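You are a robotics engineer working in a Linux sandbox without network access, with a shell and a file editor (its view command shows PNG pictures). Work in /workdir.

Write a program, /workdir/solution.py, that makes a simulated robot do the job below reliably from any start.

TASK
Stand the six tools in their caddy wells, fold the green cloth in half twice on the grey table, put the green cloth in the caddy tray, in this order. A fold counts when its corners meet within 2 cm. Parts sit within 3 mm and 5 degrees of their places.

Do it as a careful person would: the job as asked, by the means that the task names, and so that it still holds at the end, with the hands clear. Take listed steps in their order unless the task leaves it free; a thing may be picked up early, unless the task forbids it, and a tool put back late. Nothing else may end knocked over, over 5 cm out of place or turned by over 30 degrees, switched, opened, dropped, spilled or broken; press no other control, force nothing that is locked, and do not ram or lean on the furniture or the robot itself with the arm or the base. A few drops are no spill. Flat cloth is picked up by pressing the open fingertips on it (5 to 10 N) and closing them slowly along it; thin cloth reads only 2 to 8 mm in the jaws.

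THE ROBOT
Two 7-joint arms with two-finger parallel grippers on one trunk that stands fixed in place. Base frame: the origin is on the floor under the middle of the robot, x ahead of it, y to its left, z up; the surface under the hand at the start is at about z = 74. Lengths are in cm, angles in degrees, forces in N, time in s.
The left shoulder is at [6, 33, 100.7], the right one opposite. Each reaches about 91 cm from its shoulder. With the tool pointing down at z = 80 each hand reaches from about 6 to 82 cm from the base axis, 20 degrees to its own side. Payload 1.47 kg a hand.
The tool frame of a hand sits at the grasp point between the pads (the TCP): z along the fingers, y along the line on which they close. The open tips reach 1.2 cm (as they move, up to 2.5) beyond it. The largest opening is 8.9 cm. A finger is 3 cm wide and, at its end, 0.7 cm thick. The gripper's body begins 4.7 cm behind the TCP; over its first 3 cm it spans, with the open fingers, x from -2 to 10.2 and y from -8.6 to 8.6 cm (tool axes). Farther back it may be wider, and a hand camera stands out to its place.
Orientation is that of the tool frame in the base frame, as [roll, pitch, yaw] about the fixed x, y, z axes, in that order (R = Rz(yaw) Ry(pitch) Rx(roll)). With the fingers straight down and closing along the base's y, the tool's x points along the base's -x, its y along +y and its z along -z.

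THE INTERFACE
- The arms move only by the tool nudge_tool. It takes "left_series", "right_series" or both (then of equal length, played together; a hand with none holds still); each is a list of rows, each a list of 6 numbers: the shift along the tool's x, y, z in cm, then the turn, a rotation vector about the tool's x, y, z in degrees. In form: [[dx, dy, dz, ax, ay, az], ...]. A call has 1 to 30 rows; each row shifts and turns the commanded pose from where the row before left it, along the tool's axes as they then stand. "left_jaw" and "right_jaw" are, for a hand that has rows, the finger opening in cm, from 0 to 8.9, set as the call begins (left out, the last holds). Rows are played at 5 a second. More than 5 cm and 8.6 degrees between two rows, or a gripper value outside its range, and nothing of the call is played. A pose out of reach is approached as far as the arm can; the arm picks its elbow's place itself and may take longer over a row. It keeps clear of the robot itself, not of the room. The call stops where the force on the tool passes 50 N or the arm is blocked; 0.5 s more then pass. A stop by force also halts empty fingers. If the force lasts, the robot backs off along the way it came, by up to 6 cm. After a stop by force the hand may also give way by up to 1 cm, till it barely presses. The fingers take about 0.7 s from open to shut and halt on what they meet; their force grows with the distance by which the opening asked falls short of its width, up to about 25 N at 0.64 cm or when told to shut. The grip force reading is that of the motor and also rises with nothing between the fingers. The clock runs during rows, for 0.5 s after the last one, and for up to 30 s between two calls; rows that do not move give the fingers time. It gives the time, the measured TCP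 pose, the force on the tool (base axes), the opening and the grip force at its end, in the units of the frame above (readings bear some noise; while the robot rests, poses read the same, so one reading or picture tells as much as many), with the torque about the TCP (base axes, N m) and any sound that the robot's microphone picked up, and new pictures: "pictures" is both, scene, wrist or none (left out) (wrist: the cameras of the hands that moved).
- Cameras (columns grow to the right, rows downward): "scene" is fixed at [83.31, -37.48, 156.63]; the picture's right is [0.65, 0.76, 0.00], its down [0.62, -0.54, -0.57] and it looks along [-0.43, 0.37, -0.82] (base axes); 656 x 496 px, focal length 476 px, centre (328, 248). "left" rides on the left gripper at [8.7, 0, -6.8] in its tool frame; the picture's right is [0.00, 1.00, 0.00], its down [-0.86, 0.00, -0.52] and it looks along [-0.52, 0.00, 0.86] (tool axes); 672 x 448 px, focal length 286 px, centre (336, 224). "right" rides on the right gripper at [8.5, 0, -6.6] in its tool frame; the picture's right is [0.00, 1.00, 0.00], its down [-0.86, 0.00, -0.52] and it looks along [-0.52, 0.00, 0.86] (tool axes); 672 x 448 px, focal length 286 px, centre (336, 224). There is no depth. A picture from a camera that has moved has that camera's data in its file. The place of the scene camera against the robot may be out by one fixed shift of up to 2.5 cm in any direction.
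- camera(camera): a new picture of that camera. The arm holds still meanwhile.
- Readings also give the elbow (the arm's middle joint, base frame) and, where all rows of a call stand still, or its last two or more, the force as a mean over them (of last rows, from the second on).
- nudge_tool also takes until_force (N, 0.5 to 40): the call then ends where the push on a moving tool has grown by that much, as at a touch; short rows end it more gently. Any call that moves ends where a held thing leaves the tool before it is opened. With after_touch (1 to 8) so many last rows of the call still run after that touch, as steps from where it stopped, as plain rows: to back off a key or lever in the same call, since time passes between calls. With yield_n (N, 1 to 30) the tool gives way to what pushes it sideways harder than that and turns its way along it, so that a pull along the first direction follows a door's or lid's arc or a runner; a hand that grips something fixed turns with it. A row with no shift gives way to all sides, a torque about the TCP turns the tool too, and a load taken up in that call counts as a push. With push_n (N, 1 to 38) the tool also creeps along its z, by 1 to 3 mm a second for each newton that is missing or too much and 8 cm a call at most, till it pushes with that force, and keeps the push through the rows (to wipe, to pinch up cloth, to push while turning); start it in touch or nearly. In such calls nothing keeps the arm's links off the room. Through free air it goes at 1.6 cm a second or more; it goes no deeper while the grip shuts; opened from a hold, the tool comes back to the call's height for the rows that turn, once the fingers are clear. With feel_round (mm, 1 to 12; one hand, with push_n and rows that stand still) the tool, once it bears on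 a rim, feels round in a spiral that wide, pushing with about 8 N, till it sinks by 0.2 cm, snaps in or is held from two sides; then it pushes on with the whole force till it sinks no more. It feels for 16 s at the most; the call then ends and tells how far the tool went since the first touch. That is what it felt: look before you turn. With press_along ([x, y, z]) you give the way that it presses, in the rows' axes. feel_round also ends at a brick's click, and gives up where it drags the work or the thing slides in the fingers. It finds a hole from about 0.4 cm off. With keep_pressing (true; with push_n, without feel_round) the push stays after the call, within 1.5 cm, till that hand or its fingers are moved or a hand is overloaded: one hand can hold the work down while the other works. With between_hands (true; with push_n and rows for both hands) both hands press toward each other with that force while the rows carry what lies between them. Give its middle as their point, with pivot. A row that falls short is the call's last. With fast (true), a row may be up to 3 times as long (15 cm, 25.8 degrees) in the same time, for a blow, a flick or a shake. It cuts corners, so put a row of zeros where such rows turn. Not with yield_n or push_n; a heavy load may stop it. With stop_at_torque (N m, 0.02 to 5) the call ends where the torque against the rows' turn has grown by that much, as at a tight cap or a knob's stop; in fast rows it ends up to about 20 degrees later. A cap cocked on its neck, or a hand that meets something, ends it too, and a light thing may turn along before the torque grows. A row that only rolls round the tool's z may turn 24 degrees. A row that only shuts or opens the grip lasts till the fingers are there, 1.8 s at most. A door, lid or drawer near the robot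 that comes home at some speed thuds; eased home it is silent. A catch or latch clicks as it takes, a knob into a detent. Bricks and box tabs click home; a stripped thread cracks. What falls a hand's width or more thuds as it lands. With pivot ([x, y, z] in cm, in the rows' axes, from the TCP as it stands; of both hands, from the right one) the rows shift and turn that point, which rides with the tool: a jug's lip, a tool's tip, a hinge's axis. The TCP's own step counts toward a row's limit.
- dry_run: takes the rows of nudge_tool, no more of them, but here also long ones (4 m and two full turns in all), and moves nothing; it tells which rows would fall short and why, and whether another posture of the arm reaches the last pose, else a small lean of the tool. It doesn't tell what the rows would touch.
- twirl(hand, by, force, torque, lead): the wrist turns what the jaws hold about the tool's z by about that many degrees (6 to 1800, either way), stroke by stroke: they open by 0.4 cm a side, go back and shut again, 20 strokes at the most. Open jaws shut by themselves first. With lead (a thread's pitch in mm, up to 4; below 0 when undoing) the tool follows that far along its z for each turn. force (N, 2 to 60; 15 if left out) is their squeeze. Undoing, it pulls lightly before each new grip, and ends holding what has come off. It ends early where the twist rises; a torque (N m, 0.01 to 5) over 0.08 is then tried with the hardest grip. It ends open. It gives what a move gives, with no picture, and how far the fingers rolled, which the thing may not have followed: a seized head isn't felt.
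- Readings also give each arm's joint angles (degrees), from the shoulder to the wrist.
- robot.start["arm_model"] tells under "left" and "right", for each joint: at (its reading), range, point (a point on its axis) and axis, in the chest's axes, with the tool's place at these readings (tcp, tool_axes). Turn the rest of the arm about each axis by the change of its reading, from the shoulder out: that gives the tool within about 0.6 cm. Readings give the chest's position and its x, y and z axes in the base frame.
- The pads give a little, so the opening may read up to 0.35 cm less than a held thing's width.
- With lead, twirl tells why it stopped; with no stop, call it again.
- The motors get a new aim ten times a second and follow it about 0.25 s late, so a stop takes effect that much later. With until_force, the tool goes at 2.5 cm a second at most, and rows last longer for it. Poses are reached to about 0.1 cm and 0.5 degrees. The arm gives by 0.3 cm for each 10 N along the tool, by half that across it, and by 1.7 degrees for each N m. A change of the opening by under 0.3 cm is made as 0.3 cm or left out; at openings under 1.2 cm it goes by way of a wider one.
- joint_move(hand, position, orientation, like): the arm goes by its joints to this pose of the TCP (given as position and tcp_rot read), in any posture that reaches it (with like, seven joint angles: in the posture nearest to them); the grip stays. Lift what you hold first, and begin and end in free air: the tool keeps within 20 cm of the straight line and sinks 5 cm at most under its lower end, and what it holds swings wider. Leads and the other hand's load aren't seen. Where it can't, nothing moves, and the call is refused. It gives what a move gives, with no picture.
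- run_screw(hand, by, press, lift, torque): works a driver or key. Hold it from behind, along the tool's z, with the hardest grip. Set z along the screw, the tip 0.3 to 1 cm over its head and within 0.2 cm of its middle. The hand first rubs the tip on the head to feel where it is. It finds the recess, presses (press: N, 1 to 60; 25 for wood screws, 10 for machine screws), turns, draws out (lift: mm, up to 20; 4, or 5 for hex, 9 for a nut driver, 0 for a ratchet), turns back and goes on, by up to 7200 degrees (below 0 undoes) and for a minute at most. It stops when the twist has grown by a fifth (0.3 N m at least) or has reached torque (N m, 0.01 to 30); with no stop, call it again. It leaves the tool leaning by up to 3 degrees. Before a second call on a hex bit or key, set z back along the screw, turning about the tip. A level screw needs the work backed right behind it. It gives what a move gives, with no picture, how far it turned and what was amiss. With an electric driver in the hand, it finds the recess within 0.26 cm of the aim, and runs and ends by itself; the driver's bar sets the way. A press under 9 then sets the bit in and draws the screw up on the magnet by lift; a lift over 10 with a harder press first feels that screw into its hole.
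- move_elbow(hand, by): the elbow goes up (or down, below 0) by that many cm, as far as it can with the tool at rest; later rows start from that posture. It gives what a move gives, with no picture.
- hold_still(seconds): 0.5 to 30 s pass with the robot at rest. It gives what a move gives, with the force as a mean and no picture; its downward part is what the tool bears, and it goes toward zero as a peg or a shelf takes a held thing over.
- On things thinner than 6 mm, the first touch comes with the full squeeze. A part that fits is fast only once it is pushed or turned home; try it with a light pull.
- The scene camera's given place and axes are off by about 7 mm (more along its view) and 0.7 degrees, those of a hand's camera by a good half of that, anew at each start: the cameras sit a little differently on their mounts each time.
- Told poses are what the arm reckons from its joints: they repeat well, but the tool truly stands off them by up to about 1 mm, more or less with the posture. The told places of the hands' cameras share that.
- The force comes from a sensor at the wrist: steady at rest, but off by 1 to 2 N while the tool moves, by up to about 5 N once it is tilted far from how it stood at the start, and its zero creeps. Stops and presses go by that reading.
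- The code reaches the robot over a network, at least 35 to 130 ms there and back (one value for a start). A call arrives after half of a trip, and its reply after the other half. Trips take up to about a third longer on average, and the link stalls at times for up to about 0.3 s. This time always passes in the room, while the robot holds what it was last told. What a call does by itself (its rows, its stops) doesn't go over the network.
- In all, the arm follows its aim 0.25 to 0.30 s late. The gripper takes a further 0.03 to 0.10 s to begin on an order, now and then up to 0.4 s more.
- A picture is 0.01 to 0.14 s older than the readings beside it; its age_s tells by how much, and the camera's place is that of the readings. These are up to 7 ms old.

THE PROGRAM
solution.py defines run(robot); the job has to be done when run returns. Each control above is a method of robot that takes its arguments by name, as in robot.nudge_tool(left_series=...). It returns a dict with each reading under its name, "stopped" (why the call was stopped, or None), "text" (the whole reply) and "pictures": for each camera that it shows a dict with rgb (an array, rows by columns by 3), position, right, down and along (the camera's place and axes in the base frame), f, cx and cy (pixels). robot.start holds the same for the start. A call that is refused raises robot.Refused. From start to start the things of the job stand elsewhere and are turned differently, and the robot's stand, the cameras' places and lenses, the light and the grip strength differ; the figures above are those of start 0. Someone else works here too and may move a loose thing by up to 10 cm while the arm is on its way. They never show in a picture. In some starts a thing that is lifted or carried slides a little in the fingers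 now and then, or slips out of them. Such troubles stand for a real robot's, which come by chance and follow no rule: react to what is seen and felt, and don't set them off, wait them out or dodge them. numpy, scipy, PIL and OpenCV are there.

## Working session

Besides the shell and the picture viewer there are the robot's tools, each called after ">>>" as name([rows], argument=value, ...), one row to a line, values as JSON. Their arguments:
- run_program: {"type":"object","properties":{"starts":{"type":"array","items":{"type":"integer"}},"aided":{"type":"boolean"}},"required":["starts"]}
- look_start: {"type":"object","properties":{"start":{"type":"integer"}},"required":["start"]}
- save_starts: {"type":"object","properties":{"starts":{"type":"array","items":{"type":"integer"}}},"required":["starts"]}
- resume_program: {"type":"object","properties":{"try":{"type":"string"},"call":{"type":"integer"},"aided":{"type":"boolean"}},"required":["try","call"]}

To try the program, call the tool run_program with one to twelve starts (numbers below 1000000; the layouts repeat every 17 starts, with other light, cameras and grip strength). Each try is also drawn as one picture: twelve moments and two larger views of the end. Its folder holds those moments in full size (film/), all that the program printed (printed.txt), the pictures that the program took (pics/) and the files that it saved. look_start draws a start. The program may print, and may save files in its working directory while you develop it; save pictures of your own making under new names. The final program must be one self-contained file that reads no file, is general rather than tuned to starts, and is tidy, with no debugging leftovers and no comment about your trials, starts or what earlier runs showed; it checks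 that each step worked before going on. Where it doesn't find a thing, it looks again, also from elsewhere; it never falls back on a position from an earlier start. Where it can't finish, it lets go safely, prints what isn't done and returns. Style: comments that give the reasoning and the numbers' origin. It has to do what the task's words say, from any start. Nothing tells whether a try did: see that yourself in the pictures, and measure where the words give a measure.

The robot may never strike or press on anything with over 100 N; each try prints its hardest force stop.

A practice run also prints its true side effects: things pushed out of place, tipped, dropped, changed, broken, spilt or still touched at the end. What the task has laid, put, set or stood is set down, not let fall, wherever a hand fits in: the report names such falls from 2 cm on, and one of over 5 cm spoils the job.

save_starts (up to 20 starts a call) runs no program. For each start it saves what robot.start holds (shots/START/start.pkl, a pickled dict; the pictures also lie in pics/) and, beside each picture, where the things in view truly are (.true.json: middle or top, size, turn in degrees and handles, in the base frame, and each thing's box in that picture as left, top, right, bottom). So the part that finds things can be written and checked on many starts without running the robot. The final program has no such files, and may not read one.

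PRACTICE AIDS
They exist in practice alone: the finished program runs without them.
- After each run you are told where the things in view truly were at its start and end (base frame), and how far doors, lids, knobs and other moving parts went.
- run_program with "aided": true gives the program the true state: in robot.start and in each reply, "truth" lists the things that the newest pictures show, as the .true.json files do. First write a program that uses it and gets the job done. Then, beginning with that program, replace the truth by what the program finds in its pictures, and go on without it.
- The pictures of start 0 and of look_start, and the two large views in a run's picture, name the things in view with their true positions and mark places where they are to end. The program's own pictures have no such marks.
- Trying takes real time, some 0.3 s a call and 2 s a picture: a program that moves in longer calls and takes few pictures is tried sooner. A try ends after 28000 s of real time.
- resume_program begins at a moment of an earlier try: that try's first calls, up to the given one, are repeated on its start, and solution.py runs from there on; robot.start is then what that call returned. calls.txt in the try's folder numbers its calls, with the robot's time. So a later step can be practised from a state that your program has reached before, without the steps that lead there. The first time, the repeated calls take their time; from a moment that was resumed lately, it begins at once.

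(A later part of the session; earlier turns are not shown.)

View /workdir/runs/059_start503/film.png

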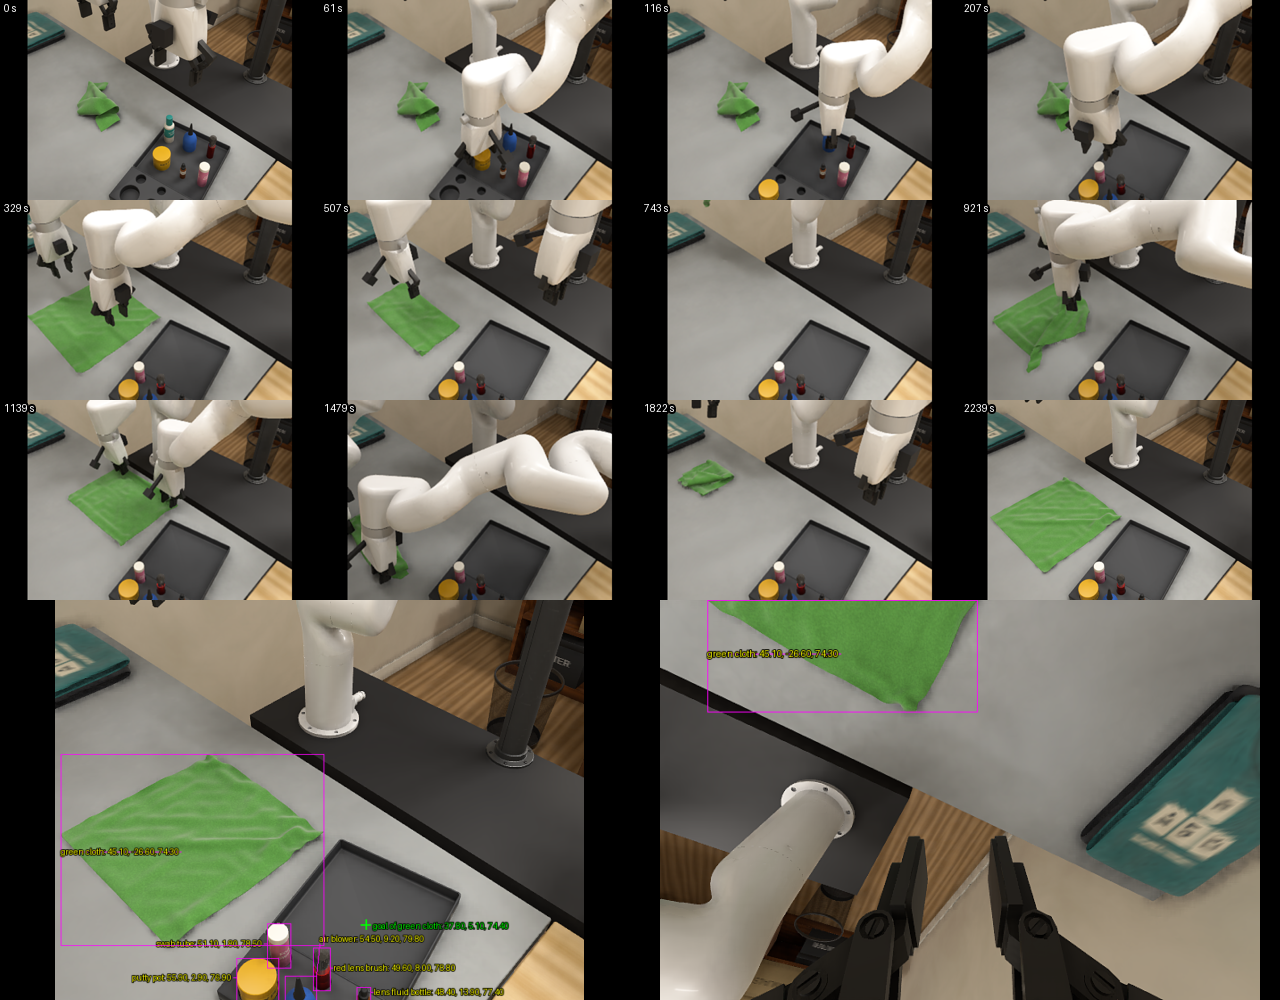

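View /workdir/runs/059_start505/film.png

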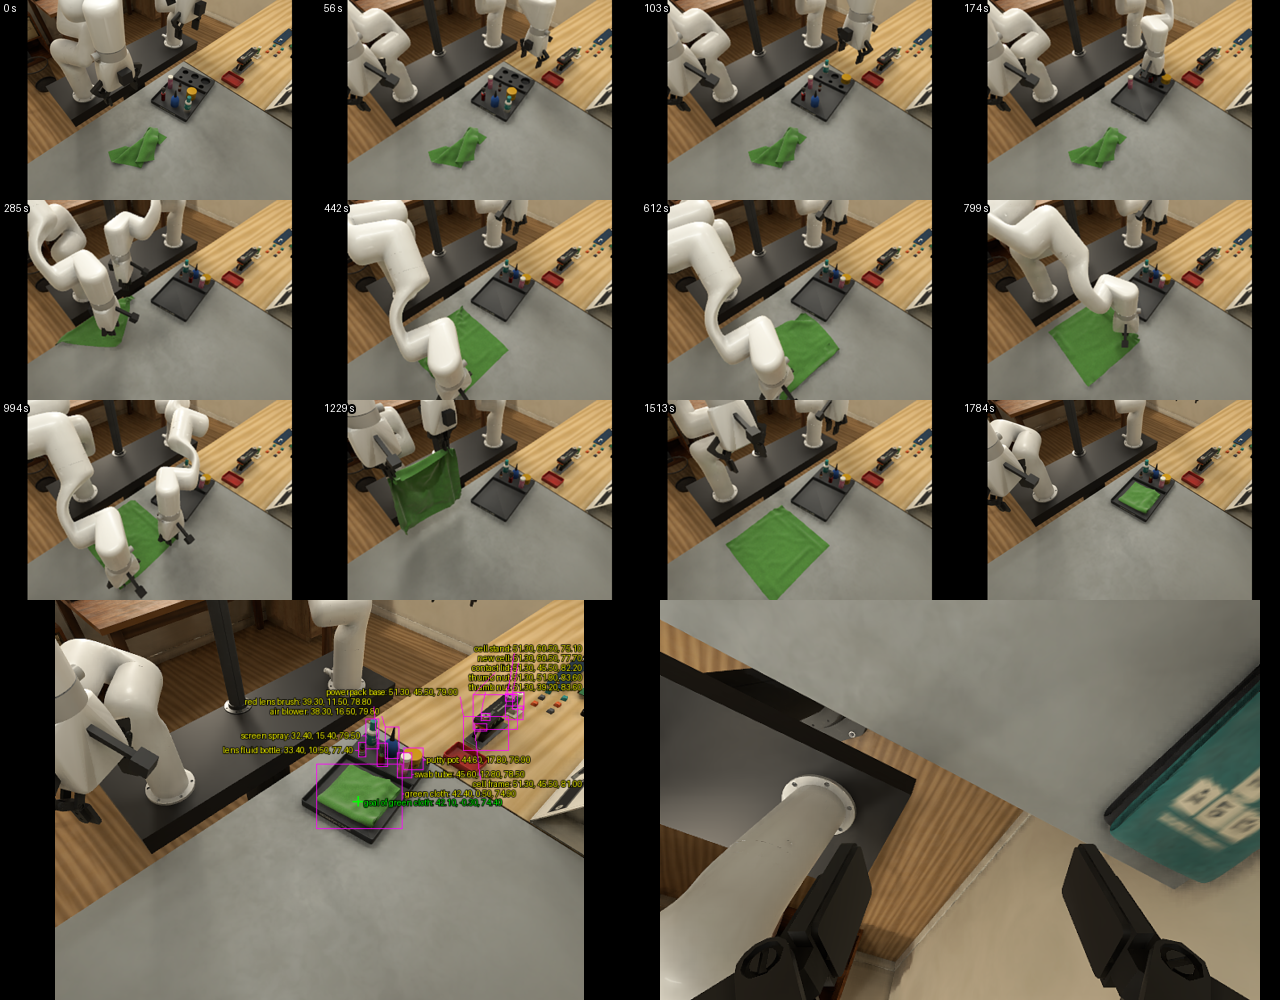

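View /workdir/runs/059_start500/film.png

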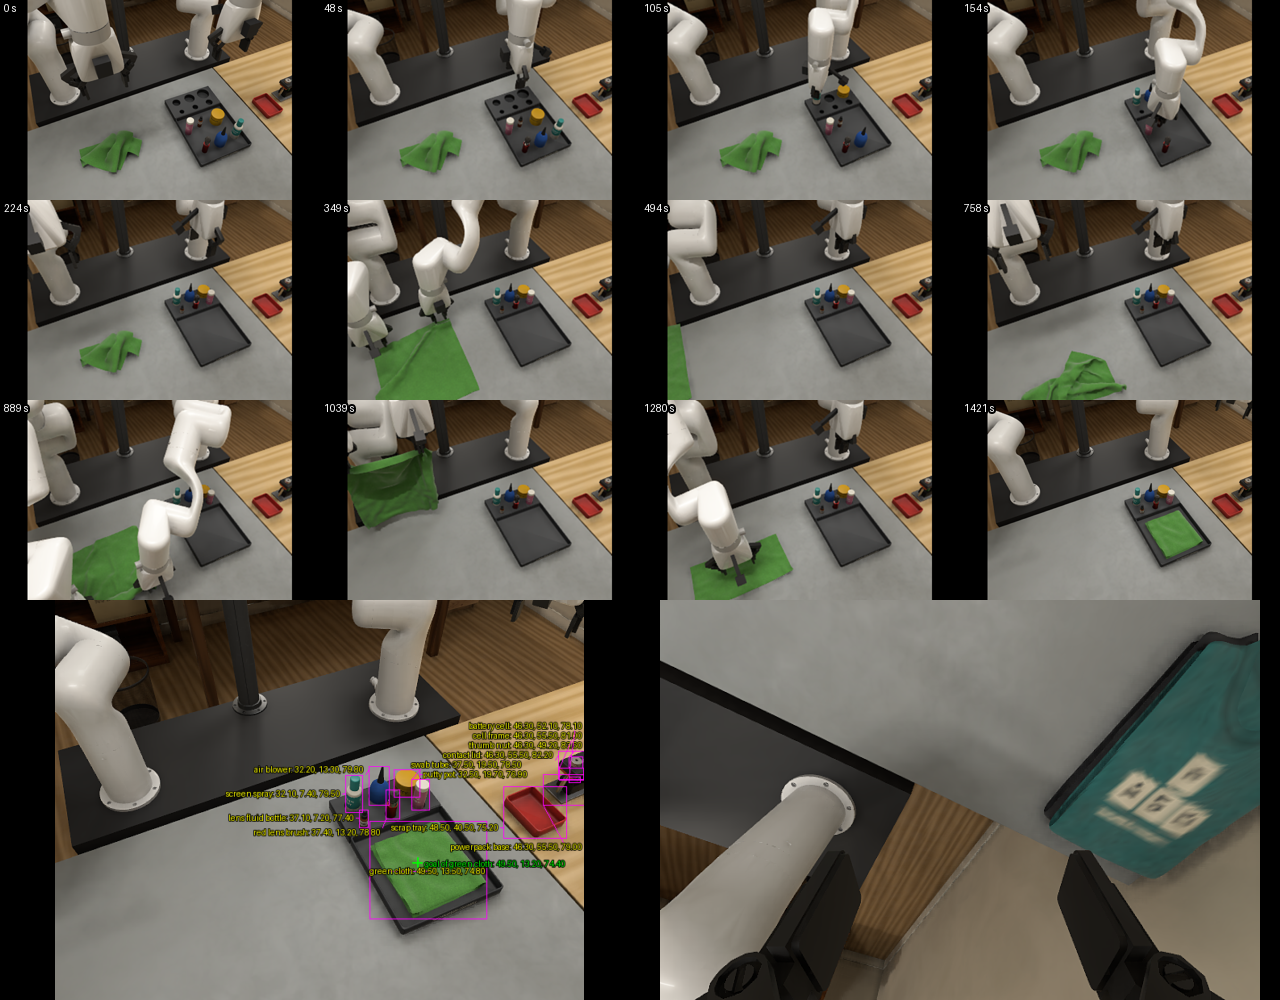

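```bash
cd /workdir; ls sol_* dev/judge*; cmp runs/053_start300/solution.py sol_053.py && echo same053; diff runs/053_start300/solution.py solution.py
```

```text
dev/judge053.py
dev/judge058.py
dev/judge059.py
sol_053.py
sol_058.py
sol_059.py
same053
957c957,958
<             self.arms.move(**{hand: [pose(out, max(p[2], CLEAR), p[3]), pose(out, CLEAR + 12, p[3])]}, step=3)
---
>             if not self.arms.move(**{hand: [pose(out, max(p[2], CLEAR), p[3]), pose(out, CLEAR + 12, p[3])]}, step=3):
>                 self.arms.move(**{hand: self.way_to(hand, PARKED[hand])}, step=3)  # it may get out sideways
1723c1724,1725
< DOG_EAR = 0.95  # a corner that looks so blunt is turned in, by 2 cm or more
---
> DOG_EAR = 0.95     # a corner that looks so blunt is turned in, by 2 cm or more
> LONGEST_EAR = 4.2  # the tip of a blunter one lies beyond where a stroke begins
1800c1802
<                 if DOG_EAR <= blunt[k] < 3 and not self.hands.was_held(box.to_base(corners[k])):
---
>                 if DOG_EAR <= blunt[k] < LONGEST_EAR and not self.hands.was_held(box.to_base(corners[k])):
1921,1922c1923
< # The opening and the push for the first fold, taken in turn when a pinch fails.
< FOLD_PINCHES = ((3.8, 9), (3.6, 10), (4.5, 8))
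---
> FOLD_PINCH = (3.8, 9)  # the opening and the push that raise a single ridge; a wider or harder pinch raises two
1940c1941
<         self.fold_pinches = itertools.cycle(FOLD_PINCHES)
---
>         self.undone = {1: 0, 2: 0}            # how often each fold had to be undone
1968c1969
<         opening, push = next(self.fold_pinches)
---
>         opening, push = FOLD_PINCH
2007a2009,2011
>         # On the way to the tray the top half creeps back by 0.6 cm, and by 0.003 cm more for each degree that
>         # the wrist turns from -270. The arc itself lays it 0.4 cm too far; this adds half of the rest.
>         beyond = 0.0015 * max(self.tray_plan(DIAGONAL - 2.6)[0][0][3] + 270, 0)
2011c2015
<         middle = (far + end) / 2
---
>         middle = (far + end + beyond * way) / 2
2014c2018
<                (0.79, 0.54, 2.5, -40), (0.92, 0.3, 0.25, -40), (0.99, 0.14, 0, -40))
---
>                (0.79, 0.54, 2.5, -40), (0.93, 0.3, 0.25, -40), (1, 0.14, 0, -40))
2087,2088c2091,2092
<         A layer that ends 1.2 cm short leaves the other 0.6 cm longer than the 15.9 cm of
<         a true half. One that lies askew widens the open side and notches its corner.
---
>         A layer that ends 1.2 cm short leaves the other 0.6 cm longer than the 15.9 cm of a true half. One that
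>         lies askew lengthens the open side, from a true 31.9 or 16.1 cm, and one that is tucked notches a corner.
2092a2097
>         slack = 0.1 * min(self.undone[self.folds], 4)  # each attempt creases the cloth, so less is asked each time
2094c2099
<             return (np.abs(sides[1::2] - 15.9).max() < 0.6 and sides[0] < 32.8 and blunt[:2].max() < 0.85
---
>             return (np.abs(sides[1::2] - 15.9).max() < 0.6 and sides[0] < 32.4 + slack and blunt[:2].max() < 0.85
2095a2101,2102
>         if not self.patted and (sides[1] > 16.6 + slack or box.misfit > 0.62 + slack):
>             return False
2118a2126
>             self.undone[self.folds] += 1
```

```bash
cd /workdir; ls -d runs/05[0-9]_* | tr '\n' ' '; echo; for f in dev/judge05[23]*.py; do echo $f; python3 $f 2>&1 | head -14; done; for s in 300 301 302 303 304 305 306 307 308 309 310 311; do echo -n "$s: "; cat runs/053_start$s/printed.txt | tail -2; done
```

```text
runs/050_start111 runs/050_start115 runs/050_start118 runs/050_start119 runs/050_start123 runs/050_start128 runs/050_start131 runs/050_start132 runs/050_start135 runs/050_start145 runs/050_start149 runs/050_start152 runs/051_start0 runs/051_start1 runs/051_start11 runs/051_start13 runs/051_start15 runs/051_start2 runs/051_start3 runs/051_start4 runs/051_start6 runs/051_start7 runs/051_start8 runs/051_start9 runs/052_start200 runs/052_start201 runs/052_start202 runs/052_start203 runs/052_start204 runs/052_start205 runs/052_start206 runs/052_start207 runs/052_start208 runs/052_start209 runs/052_start210 runs/052_start211 runs/053_start300 runs/053_start301 runs/053_start302 runs/053_start303 runs/053_start304 runs/053_start305 runs/053_start306 runs/053_start307 runs/053_start308 runs/053_start309 runs/053_start310 runs/053_start311 runs/054_start301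 runs/055_start304 runs/056_start301 runs/057_start304 runs/058_start400 runs/058_start401 runs/058_start402 runs/058_start403 runs/058_start404 runs/058_start405 runs/058_start406 runs/058_start407 runs/058_start408 runs/058_start409 runs/058_start410 runs/058_start411 runs/059_start500 runs/059_start501 runs/059_start502 runs/059_start503 runs/059_start504 runs/059_start505 runs/059_start506 runs/059_start507 runs/059_start508 runs/059_start509 
dev/judge053.py
300 tool err max 0.25 corners 3D 1.41 2D 1.08 cloth mid [-0.4 -0.2] corner out 8.2
301 tool err max 0.23 corners 3D 2.32 2D 1.92 cloth mid [0.3 0.6] corner out 8.9
302 tool err max 0.15 corners 3D 1.10 2D 0.92 cloth mid [-0.3 -0. ] corner out 8.2
303 tool err max 0.18 corners 3D 1.28 2D 0.64 cloth mid [-0.4 -0.2] corner out 7.8
304 tool err max 0.18 corners 3D 2.01 2D 1.53 cloth mid [-0.9  0.4] corner out 9.0
305 tool err max 0.14 corners 3D 2.11 2D 1.91 cloth mid [-0.5  1. ] corner out 8.8
306 tool err max 0.14 corners 3D 1.02 2D 0.63 cloth mid [-1.   0.8] corner out 8.5
307 tool err max 0.15 corners 3D 1.93 2D 1.42 cloth mid [0.4 0.3] corner out 7.8
308 tool err max 0.12 corners 3D 1.24 2D 0.63 cloth mid [-0.   0.2] corner out 7.8
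309 tool err max 0.23 corners 3D 0.77 2D 0.67 cloth mid [-0.1  0. ] corner out 7.9
310 tool err max 0.16 corners 3D 0.90 2D 0.90 cloth mid [-0.2  0.4] corner out 8.3
311 tool err max 0.17 corners 3D 1.29 2D 1.04 cloth mid [-0.2  0.4] corner out 8.4

300 [1.  0.4 0.9] [0.4 0.3 0.8] [0.4 0.2 0.1]
300: Done.
301: Done.
302: Done.
303: Done.
304: Done.
305: Done.
306: Done.
307: Done.
308: Done.
309: Done.
310: Done.
311: Done.
```

```bash
cd /workdir; cp runs/053_start300/solution.py solution.py; cmp solution.py sol_053.py && echo restored; python3 -m py_compile solution.py && echo compiled; grep -n "^import\|^from" solution.py; echo "-- leftovers:"; grep -n -i "DEV\b\|open(\|pickle\|truth\|imwrite\|\.save(\|trial\|start [0-9]\|debug\|TODO" solution.py; echo "-- prints:"; grep -n "print(" solution.py; echo; head -5 runs/053_start300/calls.txt | cut -c1-220
```

```text
restored
compiled
7:import contextlib
8:import itertools
10:import cv2
11:import numpy as np
12:from scipy import ndimage
13:from scipy.optimize import least_squares, minimize
14:from scipy.spatial.transform import Rotation
-- leftovers:
517:    trial = mount
519:        view.set_mount(trial)
521:        caddy, trial, share = fit_caddy([view], [edges], caddy, mount, leeway)
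1520:            self.press_open(6)
1545:    def press_open(self, push, strokes=None):
1789:    def lies_open(self, outline, box, lenient):
1885:        hands.press_open(3, {hand: 1.5 * way * AHEAD - SIDE[hand] * (overhang - 2.7) * RIGHT for hand in HANDS})
1910:        hands.press_open(3)
2126:        elif setbacks < 3 and self.spreading.lies_open(outline, box, lenient):
-- prints:
2161:        print("The folds don't look true: the corners may lie over 2 cm apart." if cloth.rough else "Done.")
2164:        print(f"Not done: {'; '.join(JOB[done:])} ({trouble}).")

1 4.6 s nudge_tool
2 10.7 s nudge_tool
3 14.7 s nudge_tool
4 19.1 s nudge_tool
5 23.7 s nudge_tool
```

```bash
cd /workdir; for b in 053 058 059; do echo "== $b"; grep -i -c "slip\|left the\|leaves\|lost\|thud" runs/${b}_start*/calls.txt | tr '\n' ' ' | sed 's#runs/##g; s#/calls.txt##g'; echo; done; grep -h -i "slip\|left the\|leaves\|lost\|thud" runs/05[39]_start*/calls.txt | cut -c1-200 | head -20; echo; cat runs/059_start50*/calls.txt | sed 's/[0-9.-]\+/N/g' | cut -c1-120 | sort | uniq -c | sort -rn | head -20
```

```text
== 053
053_start300:0 053_start301:0 053_start302:0 053_start303:0 053_start304:0 053_start305:0 053_start306:0 053_start307:0 053_start308:0 053_start309:0 053_start310:0 053_start311:0 
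== 058
058_start400:0 058_start401:0 058_start402:0 058_start403:0 058_start404:0 058_start405:0 058_start406:0 058_start407:0 058_start408:0 058_start409:0 058_start410:0 058_start411:0 
== 059
059_start500:0 059_start501:0 059_start502:0 059_start503:0 059_start504:0 059_start505:0 059_start506:0 059_start507:0 059_start508:0 059_start509:0 

   4791 N N s nudge_tool
     19 N N s joint_move
      9 N N s move_elbow
```

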